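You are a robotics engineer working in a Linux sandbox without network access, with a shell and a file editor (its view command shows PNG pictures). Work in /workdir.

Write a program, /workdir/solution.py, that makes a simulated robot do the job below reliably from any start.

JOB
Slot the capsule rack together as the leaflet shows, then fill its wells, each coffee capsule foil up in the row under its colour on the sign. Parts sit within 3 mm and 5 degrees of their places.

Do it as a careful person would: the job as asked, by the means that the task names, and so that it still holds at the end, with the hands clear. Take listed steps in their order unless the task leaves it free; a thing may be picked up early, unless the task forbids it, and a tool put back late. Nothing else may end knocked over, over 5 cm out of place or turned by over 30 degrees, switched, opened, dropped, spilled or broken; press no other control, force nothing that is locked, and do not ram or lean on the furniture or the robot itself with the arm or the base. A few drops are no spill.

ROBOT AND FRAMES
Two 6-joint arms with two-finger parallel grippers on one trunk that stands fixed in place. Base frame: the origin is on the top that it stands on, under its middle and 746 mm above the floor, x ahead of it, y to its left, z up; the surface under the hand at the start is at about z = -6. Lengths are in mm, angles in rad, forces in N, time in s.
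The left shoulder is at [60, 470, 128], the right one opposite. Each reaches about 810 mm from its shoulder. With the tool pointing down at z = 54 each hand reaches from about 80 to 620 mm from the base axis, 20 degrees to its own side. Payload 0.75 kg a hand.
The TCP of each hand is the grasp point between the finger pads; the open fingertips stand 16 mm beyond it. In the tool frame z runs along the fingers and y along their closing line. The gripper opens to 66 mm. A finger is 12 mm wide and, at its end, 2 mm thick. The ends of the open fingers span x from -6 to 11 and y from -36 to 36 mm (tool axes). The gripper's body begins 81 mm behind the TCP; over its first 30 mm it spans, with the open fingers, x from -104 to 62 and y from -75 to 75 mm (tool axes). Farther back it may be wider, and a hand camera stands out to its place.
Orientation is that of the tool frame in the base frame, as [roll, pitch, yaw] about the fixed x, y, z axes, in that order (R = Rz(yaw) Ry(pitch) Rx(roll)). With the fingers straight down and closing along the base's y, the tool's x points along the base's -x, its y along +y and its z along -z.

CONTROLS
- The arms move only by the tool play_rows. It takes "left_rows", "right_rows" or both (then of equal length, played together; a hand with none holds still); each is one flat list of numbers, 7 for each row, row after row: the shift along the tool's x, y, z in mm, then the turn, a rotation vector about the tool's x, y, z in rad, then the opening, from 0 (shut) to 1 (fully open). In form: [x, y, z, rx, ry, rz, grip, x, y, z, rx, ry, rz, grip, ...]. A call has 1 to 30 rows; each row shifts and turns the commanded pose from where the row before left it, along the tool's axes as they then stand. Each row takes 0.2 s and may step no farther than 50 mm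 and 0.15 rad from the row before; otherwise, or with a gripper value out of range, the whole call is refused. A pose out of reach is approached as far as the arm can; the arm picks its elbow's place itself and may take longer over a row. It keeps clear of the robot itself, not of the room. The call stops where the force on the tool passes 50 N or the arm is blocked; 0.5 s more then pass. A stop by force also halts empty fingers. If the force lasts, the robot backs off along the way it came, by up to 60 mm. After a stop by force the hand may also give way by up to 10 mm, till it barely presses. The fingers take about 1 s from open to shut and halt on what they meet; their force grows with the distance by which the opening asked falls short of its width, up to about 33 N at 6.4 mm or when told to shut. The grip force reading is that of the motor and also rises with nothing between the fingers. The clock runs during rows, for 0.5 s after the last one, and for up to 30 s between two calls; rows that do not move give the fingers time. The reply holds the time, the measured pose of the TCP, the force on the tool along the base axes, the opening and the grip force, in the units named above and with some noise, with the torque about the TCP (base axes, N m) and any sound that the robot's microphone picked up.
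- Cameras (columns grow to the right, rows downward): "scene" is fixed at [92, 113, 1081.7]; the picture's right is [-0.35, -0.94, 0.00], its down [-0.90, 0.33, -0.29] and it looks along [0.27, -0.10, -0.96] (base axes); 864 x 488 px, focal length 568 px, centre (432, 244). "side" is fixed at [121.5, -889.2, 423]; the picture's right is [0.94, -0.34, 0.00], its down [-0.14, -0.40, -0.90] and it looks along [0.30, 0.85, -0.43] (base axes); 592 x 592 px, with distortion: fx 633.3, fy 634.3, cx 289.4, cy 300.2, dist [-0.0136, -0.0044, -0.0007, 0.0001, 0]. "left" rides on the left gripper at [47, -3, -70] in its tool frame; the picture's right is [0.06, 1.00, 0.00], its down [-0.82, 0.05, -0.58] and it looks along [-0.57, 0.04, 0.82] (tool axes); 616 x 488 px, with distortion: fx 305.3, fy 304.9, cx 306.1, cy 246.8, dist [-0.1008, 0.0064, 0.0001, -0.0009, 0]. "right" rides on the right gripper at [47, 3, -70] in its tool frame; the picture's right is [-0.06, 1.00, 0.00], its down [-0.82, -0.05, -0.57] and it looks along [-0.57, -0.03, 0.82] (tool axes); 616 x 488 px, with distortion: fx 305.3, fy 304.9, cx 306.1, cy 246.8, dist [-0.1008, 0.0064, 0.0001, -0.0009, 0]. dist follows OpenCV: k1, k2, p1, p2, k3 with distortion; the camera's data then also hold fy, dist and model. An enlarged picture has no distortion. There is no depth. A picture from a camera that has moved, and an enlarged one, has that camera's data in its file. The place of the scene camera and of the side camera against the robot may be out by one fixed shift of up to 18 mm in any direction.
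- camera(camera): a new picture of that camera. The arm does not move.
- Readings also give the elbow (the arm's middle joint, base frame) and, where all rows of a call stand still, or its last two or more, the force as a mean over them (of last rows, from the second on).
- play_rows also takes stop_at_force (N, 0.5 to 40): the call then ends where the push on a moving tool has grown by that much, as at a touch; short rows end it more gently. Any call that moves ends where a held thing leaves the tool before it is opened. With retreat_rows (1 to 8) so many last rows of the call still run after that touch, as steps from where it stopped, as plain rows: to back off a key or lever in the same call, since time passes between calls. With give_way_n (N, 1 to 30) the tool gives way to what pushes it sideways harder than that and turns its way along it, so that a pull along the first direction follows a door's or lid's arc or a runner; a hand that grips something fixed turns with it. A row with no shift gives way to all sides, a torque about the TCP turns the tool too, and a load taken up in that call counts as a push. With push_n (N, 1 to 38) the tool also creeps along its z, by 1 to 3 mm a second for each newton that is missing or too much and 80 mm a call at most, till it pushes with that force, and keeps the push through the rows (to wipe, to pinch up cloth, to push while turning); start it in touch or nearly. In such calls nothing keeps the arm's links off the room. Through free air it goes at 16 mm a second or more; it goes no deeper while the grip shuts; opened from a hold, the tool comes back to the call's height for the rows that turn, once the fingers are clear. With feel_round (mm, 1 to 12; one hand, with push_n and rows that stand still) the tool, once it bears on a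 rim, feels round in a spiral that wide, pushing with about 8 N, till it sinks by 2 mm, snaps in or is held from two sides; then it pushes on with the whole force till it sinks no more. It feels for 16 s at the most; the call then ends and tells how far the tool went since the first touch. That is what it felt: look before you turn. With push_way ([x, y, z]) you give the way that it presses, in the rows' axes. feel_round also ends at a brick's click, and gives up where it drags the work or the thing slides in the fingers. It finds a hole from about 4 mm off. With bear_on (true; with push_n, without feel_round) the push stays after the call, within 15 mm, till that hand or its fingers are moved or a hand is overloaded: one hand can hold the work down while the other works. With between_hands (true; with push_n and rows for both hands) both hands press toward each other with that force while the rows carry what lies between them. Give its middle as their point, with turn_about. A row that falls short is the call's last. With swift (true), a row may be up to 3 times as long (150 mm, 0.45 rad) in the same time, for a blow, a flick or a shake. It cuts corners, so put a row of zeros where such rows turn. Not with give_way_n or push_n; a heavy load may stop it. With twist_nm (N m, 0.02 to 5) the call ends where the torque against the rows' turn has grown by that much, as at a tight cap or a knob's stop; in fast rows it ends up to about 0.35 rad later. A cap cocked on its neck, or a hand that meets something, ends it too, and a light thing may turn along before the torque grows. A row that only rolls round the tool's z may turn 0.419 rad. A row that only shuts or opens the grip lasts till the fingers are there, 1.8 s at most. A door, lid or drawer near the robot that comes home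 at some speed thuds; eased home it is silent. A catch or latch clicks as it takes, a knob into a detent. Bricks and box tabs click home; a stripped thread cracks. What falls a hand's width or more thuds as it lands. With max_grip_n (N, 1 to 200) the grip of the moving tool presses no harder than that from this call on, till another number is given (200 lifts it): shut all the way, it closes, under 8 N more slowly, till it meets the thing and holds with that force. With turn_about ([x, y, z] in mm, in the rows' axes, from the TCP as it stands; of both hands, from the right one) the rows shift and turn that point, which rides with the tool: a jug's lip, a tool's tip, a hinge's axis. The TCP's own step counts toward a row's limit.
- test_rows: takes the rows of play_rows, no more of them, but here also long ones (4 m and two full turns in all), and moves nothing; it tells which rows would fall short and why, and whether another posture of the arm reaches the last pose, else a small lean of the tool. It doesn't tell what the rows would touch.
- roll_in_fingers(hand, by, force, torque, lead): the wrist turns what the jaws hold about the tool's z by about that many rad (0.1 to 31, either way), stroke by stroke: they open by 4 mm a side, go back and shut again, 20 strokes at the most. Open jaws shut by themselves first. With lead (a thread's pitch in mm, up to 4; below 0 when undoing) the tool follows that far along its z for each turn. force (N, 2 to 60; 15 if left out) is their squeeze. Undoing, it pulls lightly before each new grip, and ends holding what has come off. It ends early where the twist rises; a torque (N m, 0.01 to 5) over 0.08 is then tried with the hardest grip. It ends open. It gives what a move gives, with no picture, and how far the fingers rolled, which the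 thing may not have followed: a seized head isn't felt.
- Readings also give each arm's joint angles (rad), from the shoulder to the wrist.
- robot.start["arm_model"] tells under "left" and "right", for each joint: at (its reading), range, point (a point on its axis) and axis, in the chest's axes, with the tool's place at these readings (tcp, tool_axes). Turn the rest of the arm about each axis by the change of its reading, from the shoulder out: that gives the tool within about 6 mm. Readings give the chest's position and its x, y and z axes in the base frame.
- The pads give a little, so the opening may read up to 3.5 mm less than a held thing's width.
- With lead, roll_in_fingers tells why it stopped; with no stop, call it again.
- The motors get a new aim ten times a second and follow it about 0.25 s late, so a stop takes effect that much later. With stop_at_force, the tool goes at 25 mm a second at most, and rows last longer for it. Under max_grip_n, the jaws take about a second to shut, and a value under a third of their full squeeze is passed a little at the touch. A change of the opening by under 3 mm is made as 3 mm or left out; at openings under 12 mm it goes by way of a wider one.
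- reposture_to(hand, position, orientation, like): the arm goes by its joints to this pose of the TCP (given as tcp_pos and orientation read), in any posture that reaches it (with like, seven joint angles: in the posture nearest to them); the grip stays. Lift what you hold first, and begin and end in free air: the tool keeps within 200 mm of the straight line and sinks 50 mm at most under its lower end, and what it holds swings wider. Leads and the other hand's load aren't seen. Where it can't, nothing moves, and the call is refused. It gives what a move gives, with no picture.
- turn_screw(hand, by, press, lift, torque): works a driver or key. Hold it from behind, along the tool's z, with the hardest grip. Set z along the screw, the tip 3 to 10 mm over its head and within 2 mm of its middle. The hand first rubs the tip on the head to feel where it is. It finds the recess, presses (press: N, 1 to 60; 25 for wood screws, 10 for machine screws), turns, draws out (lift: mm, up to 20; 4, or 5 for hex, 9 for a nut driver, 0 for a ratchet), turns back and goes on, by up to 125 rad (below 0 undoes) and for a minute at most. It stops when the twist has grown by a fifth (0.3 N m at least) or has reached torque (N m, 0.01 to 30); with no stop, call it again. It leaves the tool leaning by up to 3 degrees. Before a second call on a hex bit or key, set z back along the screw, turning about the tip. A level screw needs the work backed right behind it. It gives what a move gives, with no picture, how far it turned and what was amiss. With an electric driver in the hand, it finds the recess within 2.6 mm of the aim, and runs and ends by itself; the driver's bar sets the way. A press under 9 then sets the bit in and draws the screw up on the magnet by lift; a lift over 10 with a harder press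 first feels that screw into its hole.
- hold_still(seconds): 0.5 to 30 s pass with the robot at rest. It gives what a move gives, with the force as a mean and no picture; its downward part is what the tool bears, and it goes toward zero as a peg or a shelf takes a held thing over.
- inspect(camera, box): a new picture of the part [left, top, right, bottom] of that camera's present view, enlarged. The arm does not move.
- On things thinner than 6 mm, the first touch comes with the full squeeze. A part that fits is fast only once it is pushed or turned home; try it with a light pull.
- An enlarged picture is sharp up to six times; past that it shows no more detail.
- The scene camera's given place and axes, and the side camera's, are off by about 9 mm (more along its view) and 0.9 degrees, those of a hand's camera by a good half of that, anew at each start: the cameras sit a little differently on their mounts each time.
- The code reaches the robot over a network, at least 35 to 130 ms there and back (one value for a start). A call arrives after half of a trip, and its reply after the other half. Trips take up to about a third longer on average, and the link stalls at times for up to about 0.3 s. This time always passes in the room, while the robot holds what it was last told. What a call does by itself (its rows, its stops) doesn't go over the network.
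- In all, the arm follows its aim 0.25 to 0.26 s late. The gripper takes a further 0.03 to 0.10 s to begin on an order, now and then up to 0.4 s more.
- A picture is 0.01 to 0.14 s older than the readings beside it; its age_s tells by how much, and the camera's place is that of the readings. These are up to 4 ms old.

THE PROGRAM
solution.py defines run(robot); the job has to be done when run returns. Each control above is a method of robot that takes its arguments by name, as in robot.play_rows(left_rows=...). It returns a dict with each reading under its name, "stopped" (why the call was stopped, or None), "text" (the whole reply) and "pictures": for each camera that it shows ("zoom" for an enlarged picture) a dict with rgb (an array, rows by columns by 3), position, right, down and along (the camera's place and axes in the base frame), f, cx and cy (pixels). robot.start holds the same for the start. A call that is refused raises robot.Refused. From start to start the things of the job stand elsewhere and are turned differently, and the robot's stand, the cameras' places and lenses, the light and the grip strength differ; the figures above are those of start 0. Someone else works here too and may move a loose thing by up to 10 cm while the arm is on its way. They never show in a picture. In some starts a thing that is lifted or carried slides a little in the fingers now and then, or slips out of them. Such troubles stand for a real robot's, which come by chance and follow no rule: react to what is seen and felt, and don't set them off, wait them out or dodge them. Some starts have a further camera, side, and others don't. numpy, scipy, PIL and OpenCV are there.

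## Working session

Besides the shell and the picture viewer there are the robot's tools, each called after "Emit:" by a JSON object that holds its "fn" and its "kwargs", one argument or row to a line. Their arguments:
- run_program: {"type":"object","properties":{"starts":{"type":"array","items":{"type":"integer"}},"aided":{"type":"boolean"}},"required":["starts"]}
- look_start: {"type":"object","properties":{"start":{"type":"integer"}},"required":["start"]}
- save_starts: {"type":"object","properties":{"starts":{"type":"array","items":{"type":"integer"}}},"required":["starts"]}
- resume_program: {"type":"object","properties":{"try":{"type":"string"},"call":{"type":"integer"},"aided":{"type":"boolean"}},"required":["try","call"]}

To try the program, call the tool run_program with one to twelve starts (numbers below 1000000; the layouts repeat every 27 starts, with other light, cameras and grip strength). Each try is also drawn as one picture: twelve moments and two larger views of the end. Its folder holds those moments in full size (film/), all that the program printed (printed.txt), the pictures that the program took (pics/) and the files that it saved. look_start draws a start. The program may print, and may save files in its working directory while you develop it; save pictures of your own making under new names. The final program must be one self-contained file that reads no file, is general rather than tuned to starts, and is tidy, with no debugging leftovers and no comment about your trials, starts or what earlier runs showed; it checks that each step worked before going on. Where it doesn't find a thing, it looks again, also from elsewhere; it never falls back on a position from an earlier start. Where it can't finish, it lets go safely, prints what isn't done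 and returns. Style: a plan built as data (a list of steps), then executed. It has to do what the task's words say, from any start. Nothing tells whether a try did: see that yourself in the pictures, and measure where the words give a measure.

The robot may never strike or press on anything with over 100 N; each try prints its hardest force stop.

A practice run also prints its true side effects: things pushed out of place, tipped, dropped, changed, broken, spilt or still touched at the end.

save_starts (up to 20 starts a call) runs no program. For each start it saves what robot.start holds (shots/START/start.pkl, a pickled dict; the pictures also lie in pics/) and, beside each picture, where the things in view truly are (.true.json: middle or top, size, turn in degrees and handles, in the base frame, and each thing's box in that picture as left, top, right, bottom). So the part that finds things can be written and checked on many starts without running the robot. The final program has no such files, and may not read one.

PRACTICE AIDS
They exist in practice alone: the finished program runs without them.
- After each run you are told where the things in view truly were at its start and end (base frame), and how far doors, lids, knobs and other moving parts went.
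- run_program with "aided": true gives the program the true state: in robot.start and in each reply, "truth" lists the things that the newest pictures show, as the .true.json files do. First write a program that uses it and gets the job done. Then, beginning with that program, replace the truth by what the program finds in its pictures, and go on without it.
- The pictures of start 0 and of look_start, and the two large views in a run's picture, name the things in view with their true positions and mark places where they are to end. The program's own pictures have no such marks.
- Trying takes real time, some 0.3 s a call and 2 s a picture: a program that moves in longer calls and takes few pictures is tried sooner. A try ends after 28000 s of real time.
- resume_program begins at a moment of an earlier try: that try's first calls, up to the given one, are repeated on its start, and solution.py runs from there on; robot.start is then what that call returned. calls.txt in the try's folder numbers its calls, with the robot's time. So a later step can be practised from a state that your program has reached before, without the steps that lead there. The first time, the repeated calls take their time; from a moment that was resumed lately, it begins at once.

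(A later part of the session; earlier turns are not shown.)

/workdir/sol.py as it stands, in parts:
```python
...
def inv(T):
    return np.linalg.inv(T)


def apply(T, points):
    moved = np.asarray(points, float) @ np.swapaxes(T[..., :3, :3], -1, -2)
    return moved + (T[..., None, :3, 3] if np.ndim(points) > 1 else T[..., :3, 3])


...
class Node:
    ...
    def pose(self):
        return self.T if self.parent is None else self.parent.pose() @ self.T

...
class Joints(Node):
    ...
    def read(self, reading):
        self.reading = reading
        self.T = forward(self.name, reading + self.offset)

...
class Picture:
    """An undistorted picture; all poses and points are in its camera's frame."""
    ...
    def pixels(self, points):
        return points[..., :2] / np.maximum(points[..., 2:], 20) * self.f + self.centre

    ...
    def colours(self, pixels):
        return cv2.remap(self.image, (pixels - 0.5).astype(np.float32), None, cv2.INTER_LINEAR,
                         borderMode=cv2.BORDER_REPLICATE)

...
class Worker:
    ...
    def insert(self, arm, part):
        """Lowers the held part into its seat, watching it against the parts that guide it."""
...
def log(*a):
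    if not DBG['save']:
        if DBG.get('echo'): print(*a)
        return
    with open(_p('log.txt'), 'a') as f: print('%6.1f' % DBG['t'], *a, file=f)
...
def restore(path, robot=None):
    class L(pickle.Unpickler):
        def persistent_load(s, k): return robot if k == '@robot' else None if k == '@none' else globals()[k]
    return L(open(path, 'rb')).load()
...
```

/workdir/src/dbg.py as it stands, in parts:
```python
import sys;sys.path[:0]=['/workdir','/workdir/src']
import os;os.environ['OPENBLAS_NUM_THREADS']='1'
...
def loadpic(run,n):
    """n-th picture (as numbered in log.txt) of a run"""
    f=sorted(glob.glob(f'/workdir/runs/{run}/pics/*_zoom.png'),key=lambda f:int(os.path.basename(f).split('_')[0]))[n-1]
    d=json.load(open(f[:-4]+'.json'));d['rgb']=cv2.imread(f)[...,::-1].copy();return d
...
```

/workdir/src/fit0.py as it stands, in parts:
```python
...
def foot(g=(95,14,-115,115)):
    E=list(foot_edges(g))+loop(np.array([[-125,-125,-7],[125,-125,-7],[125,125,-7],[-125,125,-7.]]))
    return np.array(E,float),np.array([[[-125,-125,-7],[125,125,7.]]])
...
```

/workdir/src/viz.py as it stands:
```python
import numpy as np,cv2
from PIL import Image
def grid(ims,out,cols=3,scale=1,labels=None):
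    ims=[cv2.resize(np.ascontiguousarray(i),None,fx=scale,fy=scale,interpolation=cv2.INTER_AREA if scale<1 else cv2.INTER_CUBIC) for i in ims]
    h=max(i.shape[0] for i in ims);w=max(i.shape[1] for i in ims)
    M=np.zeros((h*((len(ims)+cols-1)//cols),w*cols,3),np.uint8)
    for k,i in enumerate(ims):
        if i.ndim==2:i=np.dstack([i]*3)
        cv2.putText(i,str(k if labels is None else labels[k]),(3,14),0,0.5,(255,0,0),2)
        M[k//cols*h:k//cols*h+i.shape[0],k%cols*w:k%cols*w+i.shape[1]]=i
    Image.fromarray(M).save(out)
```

```bash
cd /workdir && ./lg 022_start228 597 657 all | grep -v "scene foot" | cut -c1-110; n=$(./lg 022_start228 597 657 all | grep -o "purple c ." | head -1 | sed 's/ c / capsule /'); grep "$n" runs/022_start228/log.txt | tail -1; ./lg 022_start228 1490 1600 all | grep -v "capsule\| c " | cut -c1-100
```

```text
 610.7 present {'teal c 2': [84, 92], 'teal c 3': [91, 87], 'teal c 4': [90, 69]}
 610.7 #234 left purple c 4 0.70/109 [-0.8 -0.7 -0.3 -2.8 3. -10.2] 1
 612.6 #235 left purple c 4 0.77/141 [-1.2 0.5 0.5 -1.6 -2.2 2.5] 0
 615.3 steer 2 [-0.1 0.1 0.9 3.8 -13.2 0.3]
 617.7 steer 1 [0.5 -0.3 -0.3 2.9 -0.3 -2.2]
 617.7 grip 0 -> 42.0 7.7 None
 627.4 #236 left purple c 4 0.73/169 [-5.6 1.5 0.9 -16.5 -41.7 3.1] 4
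 627.4 in hand [-0.2 0.3 1.8 -3. 15.4 3.3] 42.0
 627.4 INSERT left purple c 4
 635.4 #237 left purple c 4 0.78/160 [-4.7 1.2 0.4 -10.5 -32. 0.9] 3
 635.4 in hand [-0.7 0.3 2.8 -3.1 24.4 4.1] 42.0
 635.4 #238 scene shelf 1 0.89/170 [-0.2 0.4 -0. 0.6 -0.4 -0.4] 1
 635.4 #238 scene purple c 4 0.95/24 [-0.5 -3.3 -11.2 -2.8 50.9 11.6] 2
 635.4 #239 left shelf 1 0.57/98 [-0.2 0.4 0.2 -0.6 4.5 2.2] 2
 635.4 #239 left purple c 4 0.93/48 [-0.5 0.2 -0.5 4.5 -5.9 1.6] 1
 635.4 off [3.2 -1.7 92.4 8.9 1.2 -2.1]
 640.3 #240 scene shelf 1 0.87/183 [-0. 0.2 -0.1 1.1 -1.1 -1.5] 1
 640.3 #240 scene purple c 4 0.99/26 [-1.7 4.2 14.7 1.1 -29.3 -12.4] 1
 640.3 #241 left shelf 1 0.78/323 [0. -0.4 -0.1 -4.1 -1.2 -0.1] 1
 640.3 #241 left purple c 4 0.67/35 [-0.6 0.2 -0.1 -6.1 3.4 2.3] 0
 640.3 off [4.6 -0.1 16.8 2.5 -3.3 -5.9]
 642.3 steer 2 [0.2 0.2 -0.4 -4.7 9.9 43.7]
 643.2 dip [0.5 -0.3 8.6 1.9 -11.5 -42.7]
 644.0 #242 left purple c 4 0.70/80 [2.7 -0.6 -0.8 17.4 107.3 2.2] 5
 644.0 in hand [-1.5 0.3 3. -3.7 -15.2 6.5] 42.0
 644.0 rub 1 [4.3 -0.7 7. 2.4 21.8 1.8] proud -1.6
 651.1 #243 left purple c 4 0.70/79 [0.8 -0. -0.8 20.6 165.8 -13.4] 8
 651.1 in hand [-1.5 0. 2.2 -15.5 -74.5 4.8] 42.0
 651.1 rub 30 [3.5 -0.3 4.9 4.3 56.8 -6.5] proud -2.9
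 652.3 #244 scene shelf 1 0.83/186 [1.3 -0.8 -0.2 4.2 -1. 2.3] 13
 652.3 #245 left shelf 1 0.69/303 [0.8 -0.2 0.8 -5.5 0.5 1.1] 5
 652.3 #245 left purple c 4 0.80/31 [1.8 -0.4 0. 9.3 126.1 -7.5] 5
 652.3 off [2.9 -1.5 3.2 2.3 31.7 -2.3]
 652.3 grip 52 -> 52.1 0.1 None
 656.2 #246 scene shelf 1 0.88/224 [-0.5 -0.3 0. 1.9 -0.8 3.3] 5
 656.2 #247 left shelf 1 0.69/289 [-1. -0.2 -0.1 1.5 1.4 -1.5] 5
 656.2 #247 left purple c 4 0.51/54 [6.5 -2.7 -0.7 -66.3 -151.8 0.8] 15
 656.2 off [0.8 -1.3 1. -7.8 -11.4 0.6]
 656.2 ===== 14_0 c 2 of the top shelf cpu 43 calls 501
 656.2 PICK left orange c 1 [3.3 5.8 18. -273.9 474.4 1022.3] at [ 189.7 -110.8 14.8]
 656.2      #247 left purple capsule 4 0.51/54 [   6.5   -2.7   -0.7  -66.3 -151.8    0.8] 15
1490.8 #471 scene foot 0.47/133 [-0.1 -0.1 0.1 0.2 0.3 -0.3] 0
1490.8 #471 scene shelf 3 0.90/81 [-0. 0.1 0. -0.1 -0.6 -0.3] 0
1490.8 #472 left shelf 3 0.82/82 [-0. -0.1 -0.3 1.3 1.2 -1.4] 1
1490.8 off [0.7 -3.2 12.6 -13.9 -3.1 3.8]
1492.9 steer 2 [0.3 0.3 -0.8 12.6 4.8 -6.9]
1493.8 dip [0.1 -0.6 6.4 -15. -9.4 6.3]
1494.6 in hand [-2. 0.3 2.7 17.7 -1.3 14.5] 42.0
1494.6 rub 1 [0.9 -2.3 1.3 -7.9 -15.7 -0.7] proud -7.4
1495.8 #474 scene foot 0.45/137 [-0.1 -0.1 0. 0.2 0.2 -0.2] 0
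1495.8 #474 scene shelf 3 0.89/80 [-0. 0.1 0. -0.2 -1.1 -0.1] 0
1495.8 #475 left shelf 3 0.80/69 [-0. 0. 0.1 4.2 1.7 0.4] 1
1495.8 off [-0.5 -2.4 -2.6 -5.7 12.9 -3.1]
1495.8 grip 52 -> 52.1 0.0 None
1499.9 #476 scene foot 0.46/132 [-0.1 -0.1 0. 0.2 0.2 -0.2] 0
1499.9 #476 scene shelf 3 0.89/85 [-0. 0. 0. -0.1 -0.7 -0.1] 0
1499.9 #477 left shelf 3 0.73/100 [0. -0.2 0.1 -0.3 0.1 1.2] 0
1499.9 off [-0.2 -1.1 -0.4 -4.6 -0.4 -7.7]
1499.9 ===== 25_0 last look cpu 94 calls 1088
1507.7 present {'foot': [95], 'holder': [65]}
1507.7 #479 scene foot 0.45/145 [0.1 -0.2 0.1 -0.1 -0.2 -0.2] 1
1507.7 #479 scene sign 0.93/196 [0.5 -0.1 0.1 -0.3 0.4 -1.9] 2
1507.7 #479 scene side 1 0.69/33 [-0. 0.1 0. 1.7 -0.8 2.] 0
1507.7 #479 scene side 2 0.68/27 [-0.2 0.1 -0. 1.4 0.7 2.] 1
1507.7 #479 scene shelf 1 0.72/169 [-0.1 0.2 -0. 0.3 -0.8 -0.9] 1
1507.7 #479 scene shelf 2 0.82/164 [-0. -0. -0. 0.1 0.7 0.3] 0
1507.7 #479 scene shelf 3 0.96/117 [-0.1 0. -0. -0.1 -0.9 -0.5] 0
1507.7 #479 scene shelf 4 0.94/160 [-0.1 -0. -0. 0. 0.1 -0.1] 0
1507.7 #480 scene holder 0.69/172 [-0.3 -0.4 0.2 -0.4 -0.2 -1.6] 4
```

```bash
cd /workdir && ./lg 022_start228 1507 1600 all | grep " c " | cut -c1-100; ./sh 022_start228 237 241 242 245 247 479
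```

```text
1507.7 #479 scene purple c 1 0.99/46 [-1.3 -1.1 6.4 -28.1 -10.1 -2.6] 1
1507.7 #479 scene purple c 3 0.97/51 [2.4 2.3 15.3 9.3 1.1 6.3] 2
1507.7 #479 scene orange c 1 0.99/46 [1.3 1. 5.3 -9.7 13.4 5.9] 2
1507.7 #479 scene orange c 2 0.99/33 [-1.3 -0.3 -9.7 -18.9 -2.5 -1.2] 0
1507.7 #479 scene orange c 3 0.97/48 [0.4 -0.6 3.4 3.2 -0.8 -1.2] 1
1507.7 #479 scene orange c 4 0.99/52 [0.6 0.4 -0.4 -11.7 17.4 3.4] 2
1507.7 #479 scene teal c 2 0.95/50 [0. 2.6 -12.9 -4.8 0.5 8.3] 1
1507.7 #479 scene teal c 3 0.99/46 [-0.1 1. 0.3 -19.6 15.2 0.3] 3
1507.7 #479 scene teal c 4 0.98/47 [0.3 -1.5 -9.3 7.1 12.3 6.1] 2
```

View /tmp/a.png

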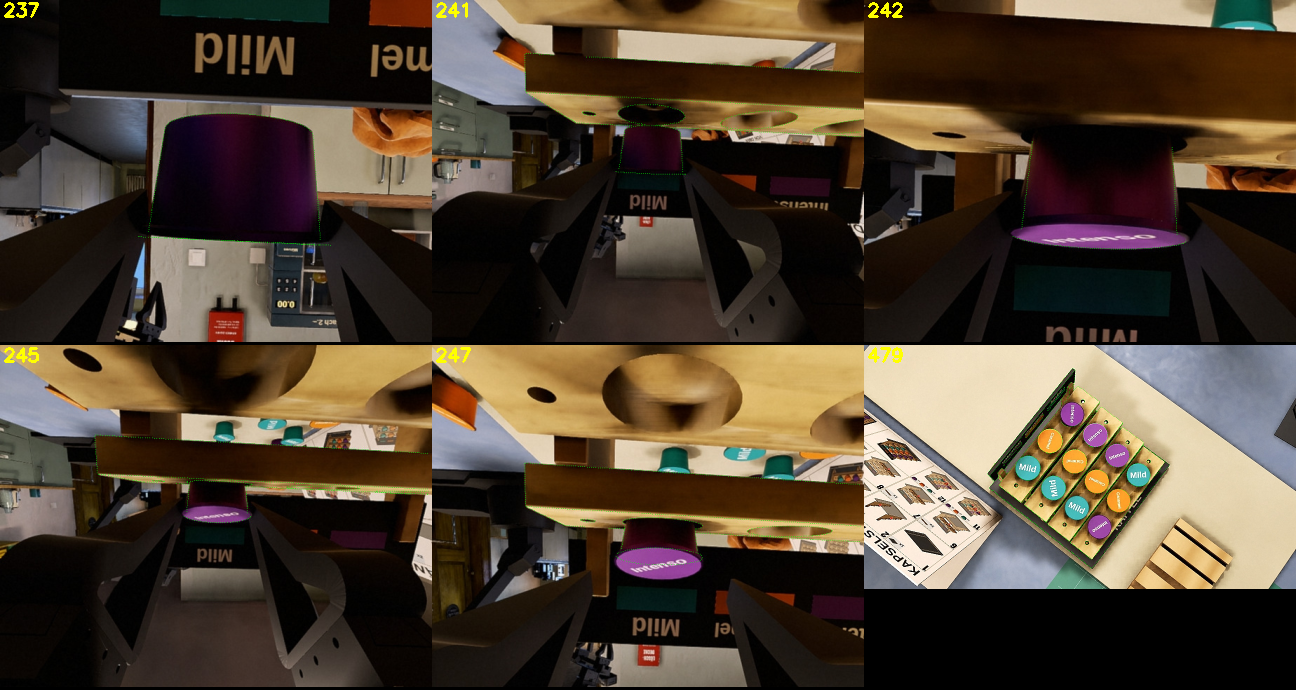

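```bash
cd /workdir; cat > fin <<'E'
#!/usr/bin/env python
# last scene picture of the rack, redrawn in the foot's frame (sign at the top, its x to the right)
import sys;sys.path.insert(0,'/workdir/src')
from dbg import *
import re
ims=[]
for f in sorted(sum((glob.glob(f'/workdir/runs/{r}/log.txt') for r in sys.argv[1:]),[])):
    run=f.split('/')[3];S=sorted(glob.glob(f'/workdir/runs/{run}/s/25_*.pkl'))
    if not S:continue
    t=open(f).read();n=int(re.findall(r'#(\d+) scene foot',t)[-1]);w=restore(S[-1])[0].world;pic=Picture(None,loadpic(run,n))
    x,y=np.meshgrid(np.arange(-125,125,1.2),np.arange(140,-130,-1.2))
    im=pic.colours(pic.pixels(apply(inv(w.scene.pose())@w.foot.pose(),np.stack([x,y,102+y*24/52],-1)))).astype(np.uint8)
    cv2.putText(im,run[9:]+' '+''.join(c[0] for c in eval(re.findall(r"sign (\['.*\])",t)[-1])),(2,16),0,.6,(255,0,0),2);ims.append(im)
while len(ims)%5:ims.append(ims[0]*0)
cv2.imwrite('/tmp/a.png',np.vstack([np.hstack(ims[i:i+5]) for i in range(0,len(ims),5)])[...,::-1])
E
sed -i 's/r"sign (\\\[/r"\\d sign (\\[/' fin; chmod +x fin; ./fin '021*' '022*'
```

```text
(no output)
```

View /tmp/a.png

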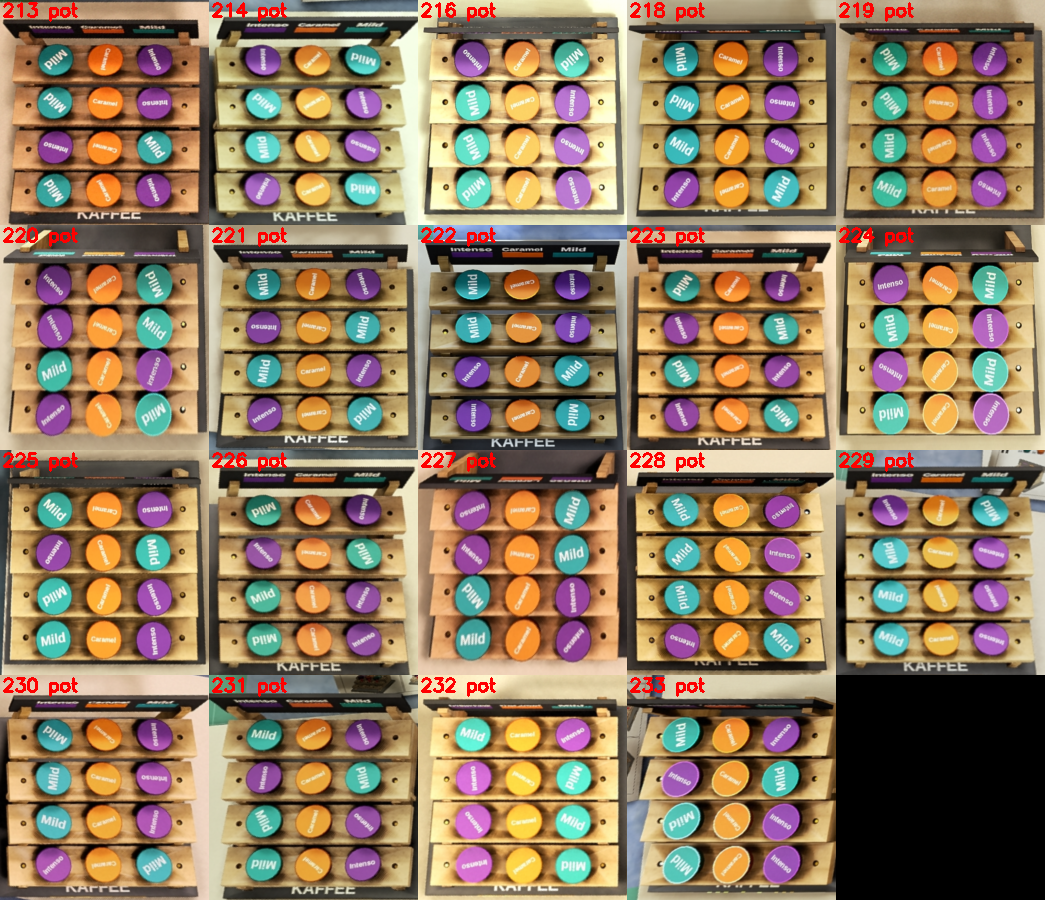

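```bash
cd /workdir && wc -l p/*.py && cat p/h_skills.py p/i_plan.py
```

```text
   135 p/a_geometry.py
   192 p/b_shapes.py
   139 p/c_belief.py
   293 p/d_vision.py
   217 p/e_arm.py
   365 p/f_world.py
   375 p/g_planner.py
   471 p/h_skills.py
    67 p/i_plan.py
    79 p/z_dbg.py
  2333 total
# ------------------------------------------------------------------------------------ skills

class Worker:
    """Carries out the steps of the plan."""

    def __init__(self, robot):
        self.world = World(robot)
        self.planner = Planner(self.world)
        self.belief, self.arms = self.world.belief, self.world.arms
        self.done = {"foot": self.world.foot}
        self.current = None

    def move(self, arm, goal):
        way = self.planner.route(arm, goal)
        if way is None:
            snapshot(self, "noway", (arm, goal))  #DBG
            raise Trouble(f"there is no clear way for the {arm.hand} arm")
        arm.travel(way)

    def rest_posture(self, arm):
        """Out of the scene camera's way; a hand that holds something stays over the table."""
        outward = -0.25 if self.world.held_by(arm) else 0.9
        return tucked([outward if arm.hand == "left" else -outward, 0, 0, 0, 0, 0])

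    def park(self, arm):
        if abs(arm.q - self.rest_posture(arm)).max() > 0.15:
            self.move(arm, self.rest_posture(arm))

    def clear_view(self):
        for arm in self.arms:
            arm.rest()
            arm.travel([arm.q - (0, 0.25, 0, 0, 0, 0), tucked(arm.q), self.rest_posture(arm)])

    def survey(self):
        world = self.world
        missing = world.find(world.scene, [world.foot, world.holder])
        world.find_mat()
        for thing in self.search(missing):
            raise Trouble(f"the {thing.name} wasn't found")
        world.find(world.scene, world.parts[len(RACKED):])
        world.as_surveyed = world.photograph(world.scene).image

    def find_the_rest(self):
        self.search([part for part in self.world.parts if part.parent is None])

    def search(self, things):
        """Finds things with the scene camera, or else with the hand cameras from all over the table.
        Gives those that weren't found."""
        world = self.world
        missing = things and world.find(world.scene, things, fallen=True)
        missing = [thing for thing in things if thing in missing or thing in world.parts and not self.examine(thing)]
        spots = [world.mat.pose() @ shift(x, y) for x in (-260, -60, 130) for y in (-380, -190, 0, 190, 380)]
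        spots += [shift(*thing.T[:2, 3], 40) for thing in missing if thing.block]
        while missing and spots:
            spots.sort(key=lambda T: -norm((T - missing[0].pose())[:2, 3]))
            if arm := self.visit(apply(spots.pop(), FOOT.corners[1::2]), (300, 450)):
                missing = world.find(arm.camera, missing, fallen=True)
                self.park(arm)
        return missing

    def visit(self, points, distances):
        """Gives the arm that has brought its camera over these points, or None."""
        arms = self.arms[::1 if points[:, Y].mean() > 0 else -1]
        return next((arm for arm in arms if self.watch(arm, points, ranges=[distances])), None)

    def examine(self, part):
        """Whether a hand's camera bears out what the scene camera has found."""
        world, T = self.world, part.pose()
        points = apply(T, part.shape.points(30))
        if arm := self.visit(points[points[:, Z] >= points[:, Z].mean()], (190, 330)):
            world.lose(part)
            world.confirm(arm.camera, part, T, fallen=True)
            self.park(arm)
        return part.parent and world.look(world.scene, part) is not False

    def withdraw(self):
        """Takes both hands up and out of the way, with what they still hold."""
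        for arm in self.arms:
            arm.rest()
            arm.lead, arm.stalls, part = Lead(arm.hand), 0, self.world.held_by(arm)
            if part and not self.holds(arm):
                self.world.lose(part)
                part = None
            if not part and not arm.opening:
                arm.load = arm.NO_LOAD
                arm.grip(arm.width + 8)
            solids, load = self.planner.obstacles([arm, part]), part and (part.T, part.shape)
            if self.planner.clearance(arm, arm.q[None], arm.width, solids, load)[0] < 8:
                arm.glide(self.clear_of(arm, arm.tool.pose()), 6)
        for arm in sorted(self.arms, key=lambda arm: -arm.tool.pose()[Z, 3]):
            self.park(arm)

    def take_stock(self):
        """Looks whether everything is where it is thought to be, and finds anew what isn't.
        Gives the steps whose parts have left their seats; those that nothing was built on are to be done again."""
        world = self.world
        self.withdraw()
        if self.current in world.loose or self.current and not self.current.parent:
            world.find(world.scene, [self.current], fallen=True)
        astray = world.missed([world.foot, world.holder, *world.loose], [world.scene])
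        for base in (world.foot, world.holder):
            if base in astray:
                world.loosen(base, spread((40, 40, 0), (0, 0, 0.15)))
            things = [thing for thing in world.things if base in thing.lineage()]
            seen = world.measure(world.view(world.scene, things, margin=100 if base in astray else 12))
            astray += [thing for thing in things if seen[thing] is False]
        fitted = {name: part for name, part in self.done.items() if part in world.parts}
        amiss = [name for name, part in fitted.items() if part in astray or not self.sits(part)]
        for name in amiss:
            log("AMISS", name, fitted[name] in astray, log6(inv(self.seat_of(fitted[name])) @ fitted[name].pose()) * U)  #DBG
            if fitted[name].shape is list(fitted.values())[-1].shape:
                del self.done[name]
        self.search([part for part in world.parts if part not in self.done.values()
                     and (part.parent is None or part in astray or part is self.current and part in world.loose)])
        return amiss

    def last_look(self):
        if amiss := self.take_stock():
            raise Trouble("not in place: " + ", ".join(amiss))

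    def recover(self, afresh):
        """Gets ready to go on after a trouble, with empty hands if afresh.
        If the trouble came before the work began, all is learnt anew."""
        if "calibration" not in self.done:
            return self.__init__(self.world.robot)
        if afresh:
            self.stand_back()
        self.take_stock()

    def empty_hands(self, but=None):
        for arm in self.arms:
            if (part := self.world.held_by(arm)) not in (None, but):
                self.put_down(arm, part, self.planner.stopover(part, None))
                self.park(arm)

    def stand_back(self):
        self.withdraw()
        self.empty_hands()

    def calibrate(self):
        """Each hand looks at the foot and at a part on its side, from postures that differ much."""
        world, rewind = self.world, self.belief.bookmark()
        world.record = []
        dump(world)  #DBG
        for arm in self.arms:
            shelves = [part for part in world.things if part.shape is SHELF]
            near = min([world.holder] + shelves, key=lambda t: norm(t.pose()[:2, 3] - SHOULDER[arm.hand][:2, 3] - (400, 0)))
            good = 0
            for thing, count in ((world.foot, 6), (near, 2)):
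                views = self.planner.vantages(arm, apply(thing.pose(), thing.shape.corners[1::2]), (200, 340))
                most = max((share for _, share in views), default=0)
                views = [q for q, share in views if share >= 0.7 * most]
                chosen = []
                while views and len(chosen) < count:
                    views.sort(key=lambda q: norm((np.array([arm.q, *chosen]) - q) * (2, 2, 2, 1.5, 1.5, 0.6), axis=1).min())
                    chosen.append(views.pop())
                while chosen:
                    chosen.sort(key=lambda q: -abs(q - arm.q).max())
                    way = self.planner.route(arm, chosen.pop(), insist=False)
                    if way is not None:
                        arm.travel(way)
                        good += bool(world.look(arm.camera, thing, margin=45 if good < 2 else 15))
            self.park(arm)
        cameras = world.replay(rewind)
        if min(cameras.count(arm.camera) for arm in self.arms) < 5:
            raise Trouble("the hands' pictures don't agree")
        world.unpack_holder()
        dump(world)  #DBG

    def watch(self, arm, points, facing=None, extra=(), ranges=((170, 270), (250, 420))):
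        """Brings the arm's camera to where it sees these points well; False if there is no such place."""
        arm.opening = arm.FULL_OPENING
        for distances in ranges:
            views = self.planner.vantages(arm, points, distances, facing, extra)
            for q, share in sorted(views, key=lambda view: 0.02 * norm(view[0] - arm.q) - view[1])[:4]:
                way = self.planner.route(arm, q, insist=False) if share > 0.35 else None
                if way is not None:
                    arm.travel(way)
< truncated lines 236-316 >
...tool, edge = side.pose(), arm.tool.pose(), shift(z=SIDE.bounds[0, Z])
        upright = T @ edge @ turn(X, np.linspace(0, -np.arctan2(T[Z, Y], T[Z, Z]), 28)) @ inv(edge)
        grip = apply(inv(side.T), (2.5, 0, 12))
        arc = apply(upright, grip) - apply(T, grip)
        solids = self.planner.obstacles([side, arm])
        for share in (1, 0.6, 0.3, 0):
            postures = arm.joints_for(shift(*(arc * (share, share, 1)).T) @ tool)
            if leeway(postures).min() > 0 and self.planner.clearance(arm, postures[3:], arm.width, solids).min() > 5:
                break
        arm.follow(np.clip(postures, Q_LOW, Q_HIGH), free=False)
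        arm.grip(0, max_grip_n=HANDLING[SIDE].force)
        side.T = inv(shift(*arc[-1]) @ tool) @ upright[-1]
        self.world.loosen(side, 25 * self.world.play(side))

    def check_hold(self, arm, part, cameras=()):
        """Sees how the part sits in the fingers, between which it may have slid or turned."""
        if not self.holds(arm):
            raise Trouble(f"the {part.name} has left the fingers")
        world = self.world
        sights = [sight for camera in cameras or [arm.camera] for sight in world.view(camera, [part])]
        world.loosen(part, world.play(part))
        if world.measure(sights)[part] is False and not world.find_in_hand(part, sights + world.view(world.scene, [part], margin=80)):
            raise Trouble(f"the {part.name} isn't seen in the fingers")
        log("   in hand", log6(inv(arm.grasp.T) @ inv(part.T)) * U, arm.width)  #DBG

    def aim(self, arm, part, T):
        """Of the turns that leave the part's looks as they are, the one that suits the arm best at T."""
        found = shared_grasp(Holds(self.planner, arm, part, T, as_held=True))
        if not found:
            raise Trouble(f"the {arm.hand} arm can't bring the {part.name} to its place")
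        return found[1].T @ part.T

    def carry(self, arm, part, T, step=6, **options):
        """Takes the held part straight to T."""
        if leeway(arm.joints_for(T @ inv(part.T))) < -0.04:
            raise Trouble(f"the {part.name} has turned too far in the fingers")
        arm.glide(T @ inv(part.T), step, **options)

    def lower(self, arm, part, T):
        """Lowers the held part toward T, a few millimetres at a time, until something bears it."""
        height = np.inf
        while height - (height := (part.pose() - T)[Z, 3]) > 2 and height > 0.3:
            self.carry(arm, part, shift(z=max(height - 8, -3)) @ T, 20, free=False)

    def put_down(self, arm, part, move):
        if not move:
            raise Trouble(f"there is no place to put the {part.name} down")
        log("PUT", arm.hand, part.name, move.place[:3, 3])  #DBG
        place = move.place @ self.aim(arm, part, move.place)
        self.move(arm, arm.joints_for(self.clear_of(arm, place @ inv(part.T))))
        self.check_hold(arm, part)
        self.carry(arm, part, shift(z=6) @ place)
        arm.steer(part, shift(z=4) @ place, np.array([3, 3, 2, 0.02, 0.01, 0.1]), 3)
        self.lower(arm, part, shift(z=-1) @ place)
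        self.let_go(arm, part, self.world.ground)
        arm.glide(self.clear_of(arm, arm.tool.pose()), 6)
        self.world.look(arm.camera, part)

    def hand_over(self, giver, part, move):
        log("HANDOVER", giver.hand, part.name, log6(move.handover.T @ DOWN) * U, log6(move.place) * U)  #DBG
        taker, grasp = self.world.other(giver), move.handover
        self.park(taker)
        self.move(giver, giver.joints_for(move.place @ inv(part.T)))
        self.check_hold(giver, part)
        self.world.look(self.world.scene, part)
        taker.opening = grasp.opening
        self.move(taker, taker.joints_for(part.pose() @ grasp.T @ shift(z=-60)))
        for back in (30, 0):
            self.world.look(taker.camera, part)
            T = part.pose() @ grasp.T @ shift(z=-back)
            taker.glide(T, 8)
            taker.steer(taker.tool, T, np.array([1.5, 1, 1.5, 0.03, 0.04, 0.02]), 4)
        self.close_on(taker, part, grasp)
        giver.load = giver.NO_LOAD
        giver.grip(giver.grasp.opening)
        giver.glide(giver.tool.pose() @ shift(z=-60), 10)
        self.park(giver)
        self.check_hold(taker, part)

    def seat_of(self, part):
        """The part's place on what bears it; one that spans the sides follows them where they stand a little off."""
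        T = part.guides[0].pose() @ part.seat
        if len(part.guides) == 1:
            return T
        left, right = (apply(inv(T) @ side.pose() @ inv(self.seat_of(side)) @ T, (x, 0, 0))
                       for side, x in zip(part.guides[1:], (-SPAN, SPAN)))
        return T @ shift(*(left + right)[:2] / 2) @ turn(Z, (right - left)[Y] / (2 * SPAN))

    def proud(self, part):
        """How high the higher end of the part stands over its seat."""
        error = inv(self.seat_of(part)) @ part.pose()
        return apply(error, part.shape.bounds * (1, 0, 0))[:, Z].max()

    def sits(self, part, lenience=1.0):
        """Whether the part is at its place, and all the way down."""
        error = inv(part.guides[0].pose() @ part.seat) @ part.pose()
        return max(norm(error[:2, 3]) / 3, self.proud(part) / 3, np.degrees(np.arccos(min(error[Z, Z], 1))) / 5) < lenience

    def ease_in(self, arm, part, T, entry, cameras):
        """Takes the held part past a height over its seat T at which it enters a guide. Where it catches,
        it is rubbed about under a light push, ever wider. False if that doesn't help."""
        sole = Node("sole", part, shift(z=part.shape.bounds[0, Z]))
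        arm.steer(sole, shift(z=entry) @ T @ sole.T, HANDLING[part.shape].tolerance, 7, hover=4)
        # The first millimetres are made by the shoulder alone, as that lands the truest.
        dip = (entry - 3 + (T - part.pose())[Z, 3]) / arm.motions(sole)[Z, 1]
        arm.follow([arm.q + (0, dip, 0, 0, 0, 0)], free=False)
        log("   dip", log6(inv(T @ sole.T) @ sole.pose()) * U)  #DBG
        x, y, yaw = np.sin(np.outer((3, 2, 4), np.linspace(0, 2 * np.pi, 30)))
        for rub in [I4[None]] + [shift(reach * x, reach * y) @ turn(Z, reach * yaw / SPAN) for reach in (1.5, 3.5)]:
            height = min(entry - 5, (part.pose() - T)[Z, 3])
            arm.follow(arm.joints_for(shift(z=height) @ T @ rub @ inv(part.T)), free=False)
            self.check_hold(arm, part, cameras)
            log("   rub", len(rub), log6(inv(T @ sole.T) @ sole.pose()) * U, "proud %.1f" % (self.proud(part) - entry))  #DBG
            if self.proud(part) < entry - 2:
                return True
        return False

    def insert(self, arm, part):
        """Lowers the held part into its seat, watching it against the parts that guide it."""
        log("INSERT", arm.hand, part.name)  #DBG
        world, entries, helper = self.world, HANDLING[part.shape].entries, self.world.other(arm)
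        symmetry = self.aim(arm, part, self.seat_of(part))
        cameras = [arm.camera]

        def goal(height=0):
            if "bias" in OPT and world.carrier(part): return shift(z=height) @ self.seat_of(part) @ exp6(OPT["bias"]) @ symmetry  #DBG
            return shift(z=height) @ self.seat_of(part) @ symmetry

        def observe():
            sights = world.view(world.scene, [world.foot, part], [world.foot, *part.guides])
            for camera in cameras:
                sights += world.view(camera, [part], part.guides, margin=30)
            seen = world.measure(sights)
            log("   off", log6(inv(self.seat_of(part) @ symmetry) @ part.pose()) * U)  #DBG
            for thing in (*part.guides, part):
                if seen[thing] is False:
                    raise Trouble(f"the {thing.name} isn't where it should be")

        self.park(helper)
        high = self.clear_of(arm, goal() @ inv(part.T))
        lane = self.planner.lane(arm, goal(entries[0] + 9) @ inv(part.T), high)
        self.move(arm, arm.joints_for(lane @ high))
        if part.shape is not CAPSULE:
            rim = part.shape.points(22)
            rim = apply(goal(entries[0] + 3), rim[rim[:, Z] < rim[:, Z].min() + 1])
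            if self.watch(helper, rim, extra=arm.solids(arm.joints_for(goal() @ inv(part.T)))):
                cameras.insert(0, helper.camera)
        self.check_hold(arm, part, cameras)
        observe()
        self.carry(arm, part, lane @ goal(entries[0] + 9))
        for _ in range(5):
            self.carry(arm, part, goal(entries[0] + 7), 20)
            world.loosen(part, world.play(part) / 9)
            observe()
            if all(self.ease_in(arm, part, goal(), entry, cameras) for entry in entries):
                self.lower(arm, part, goal())
            for thing in (part, *part.guides):
                world.loosen(thing, world.play(thing) / (9 if thing is world.foot else 2))
            observe()
            if self.sits(part, lenience=1.5):
                break
            log("AGAIN")  #DBG
            self.carry(arm, part, goal(entries[0] + 10), 4)
            self.check_hold(arm, part, cameras)
        else:
            raise Trouble(f"the {part.name} doesn't go in")
        self.let_go(arm, part, part.guides[0])
        self.belief.update(part.parent, part, inv(part.parent.pose()) @ goal(), np.linalg.inv(2 * world.play(part)))
        arm.glide(self.clear_of(arm, arm.tool.pose()), 6)
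        observe()
        if not self.sits(part):
            raise Trouble(f"the {part.name} hasn't stayed in its seat")

    def bring(self, part):
        """Takes the part to its seat, by way of a stopover or of the other hand where one arm can't."""
        planner = self.planner
        self.empty_hands(but=part)
        for _ in range(10):
            carrier, seat = self.world.carrier(part), self.seat_of(part)
            move = (planner.direct(part, seat) or planner.stopover(part, seat) or planner.hoist(part)
                    or planner.handover(part, seat) or planner.handover(part, None))
            if not move:
                break
            if not carrier:
                self.pick(move.arm, part, move.grasp)
            elif move.handover:
                self.hand_over(carrier, part, move)
            elif move.place is not None:
                self.put_down(carrier, part, move)
            else:
                return self.insert(carrier, part)
        part.setbacks += 1
        raise Trouble(f"no way was found to bring the {part.name} to its place")

    def fit(self, shape, seat, guides, column=None):
        """Fits a part of this shape; its seat is given on the first guide. A capsule has its column's colour."""
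        guides = [self.done[name] for name in guides]
        colour, T = None if column is None else self.done["reading the sign"][column], guides[0].pose() @ seat
        free = [part for part in self.world.things
                if part.shape is shape and part.colour == colour and part not in self.done.values()]
        free = [part for part in free if length_of(part.pose() - T) < 25] or free
        if not free:
            raise Trouble("no such part was found")

        def effort(part):
            move = self.planner.direct(part, T)
            return part.setbacks, (move.cost if move else 99) + length_of(part.pose() - T) / 300

        if self.current not in free or self.current.setbacks and not self.world.carrier(self.current):
            self.current = min(free, key=effort)
        self.current.seat, self.current.guides = seat, guides
        self.bring(self.current)
        return self.current
# -------------------------------------------------------------------------------------- plan

# The steps of one group may be done in any order.
Step = collections.namedtuple("Step", "name action arguments group", defaults=[(), None])
ATTEMPTS = 7


def make_plan():
    """The leaflet's steps. A part is given by its shape, its seat, and the parts that bear and guide it."""
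    level, frame = 77.0, ("foot", "left side", "right side")
    rows = list(zip(("top", "second", "third", "bottom"), PINS[::-1], TREADS[::-1]))
    return [
        Step("clearing the view", Worker.clear_view),
        Step("survey", Worker.survey),
        Step("calibration", Worker.calibrate),
        Step("finding the rest", Worker.find_the_rest),
        Step("left side", Worker.fit, (SIDE, shift(-SPAN, 0, level) @ turn(Z, np.pi / 2), ["foot"])),
        Step("right side", Worker.fit, (SIDE, shift(SPAN, 0, level) @ turn(Z, np.pi / 2), ["foot"])),
        Step("rail", Worker.fit, (RAIL, shift(0, RAIL_SLOT, level - 14), frame)),
        Step("sign", Worker.fit, (SIGN, shift(0, SIGN_SLOT, level + 79), frame)),
        *(Step(f"{row} shelf", Worker.fit, (SHELF, shift(0, y, level + z + 8.5), frame)) for row, y, z in rows),
        Step("reading the sign", Worker.read_sign),
        *(Step(f"capsule {k + 1} of the {row} shelf", Worker.fit,
               (CAPSULE, shift(x, 0, 20 - WELL_DEPTH), [f"{row} shelf"], k), group=row)
          for row, _, _ in rows for k, x in enumerate(WELLS)),
        Step("last look", Worker.last_look),
    ]


def next_step(left, failures):
    """The first step that is left, or another of its group if it keeps failing."""
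    peers = [step for step in left if step.group and step.group == left[0].group]
    return min(peers, key=lambda step: failures[step.name] // 2, default=left[0])


def run(robot):
    robot = Counted(robot)  #DBG
    worker, plan, failures, troubled = Worker(robot), make_plan(), collections.Counter(), False
    if "from" in OPT: worker, troubled = restore(OPT["from"][0] + "/s/%s.pkl" % OPT["from"][1], robot)  #DBG
    while left := [step for step in plan if step.name not in worker.done]:
        name, action, arguments, _ = next_step(left, failures)
        if failures[name] >= ATTEMPTS:
            break
        k = [s.name for s in plan].index(name); tag = "%d_%d%s" % (k, failures[name], "r" * troubled)  #DBG
        DBG["step"] = k; DBG["worker"] = worker  #DBG
        if k >= OPT.get("steps", 99): flush(); return  #DBG
        log("=====", tag, name, "cpu %.0f" % time.process_time(), "calls", robot.calls); snapshot(worker, tag, troubled)  #DBG
        try:
            if troubled:
                worker.recover(afresh=failures[name] in (3, 5))
            else:
                worker.done[name] = action(worker, *arguments)
            troubled = False
        except (Trouble, robot.Refused) as trouble:
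            print(f"{name}: {trouble}")
            if failures[name] >= OPT.get("fails", 99): log("TROUBLE", trouble); flush(); return  #DBG
            log("TROUBLE", trouble)  #DBG
            failures[name] += 1
            troubled = True
    flush()  #DBG
    if left and "calibration" in worker.done:
        try:
            worker.stand_back()
        except (Trouble, robot.Refused) as trouble:
            print(trouble)
    if "drop" in OPT: return  #DBG
    print("Not done: " + ", ".join(step.name for step in left) if left else "The rack is built and filled.")
```

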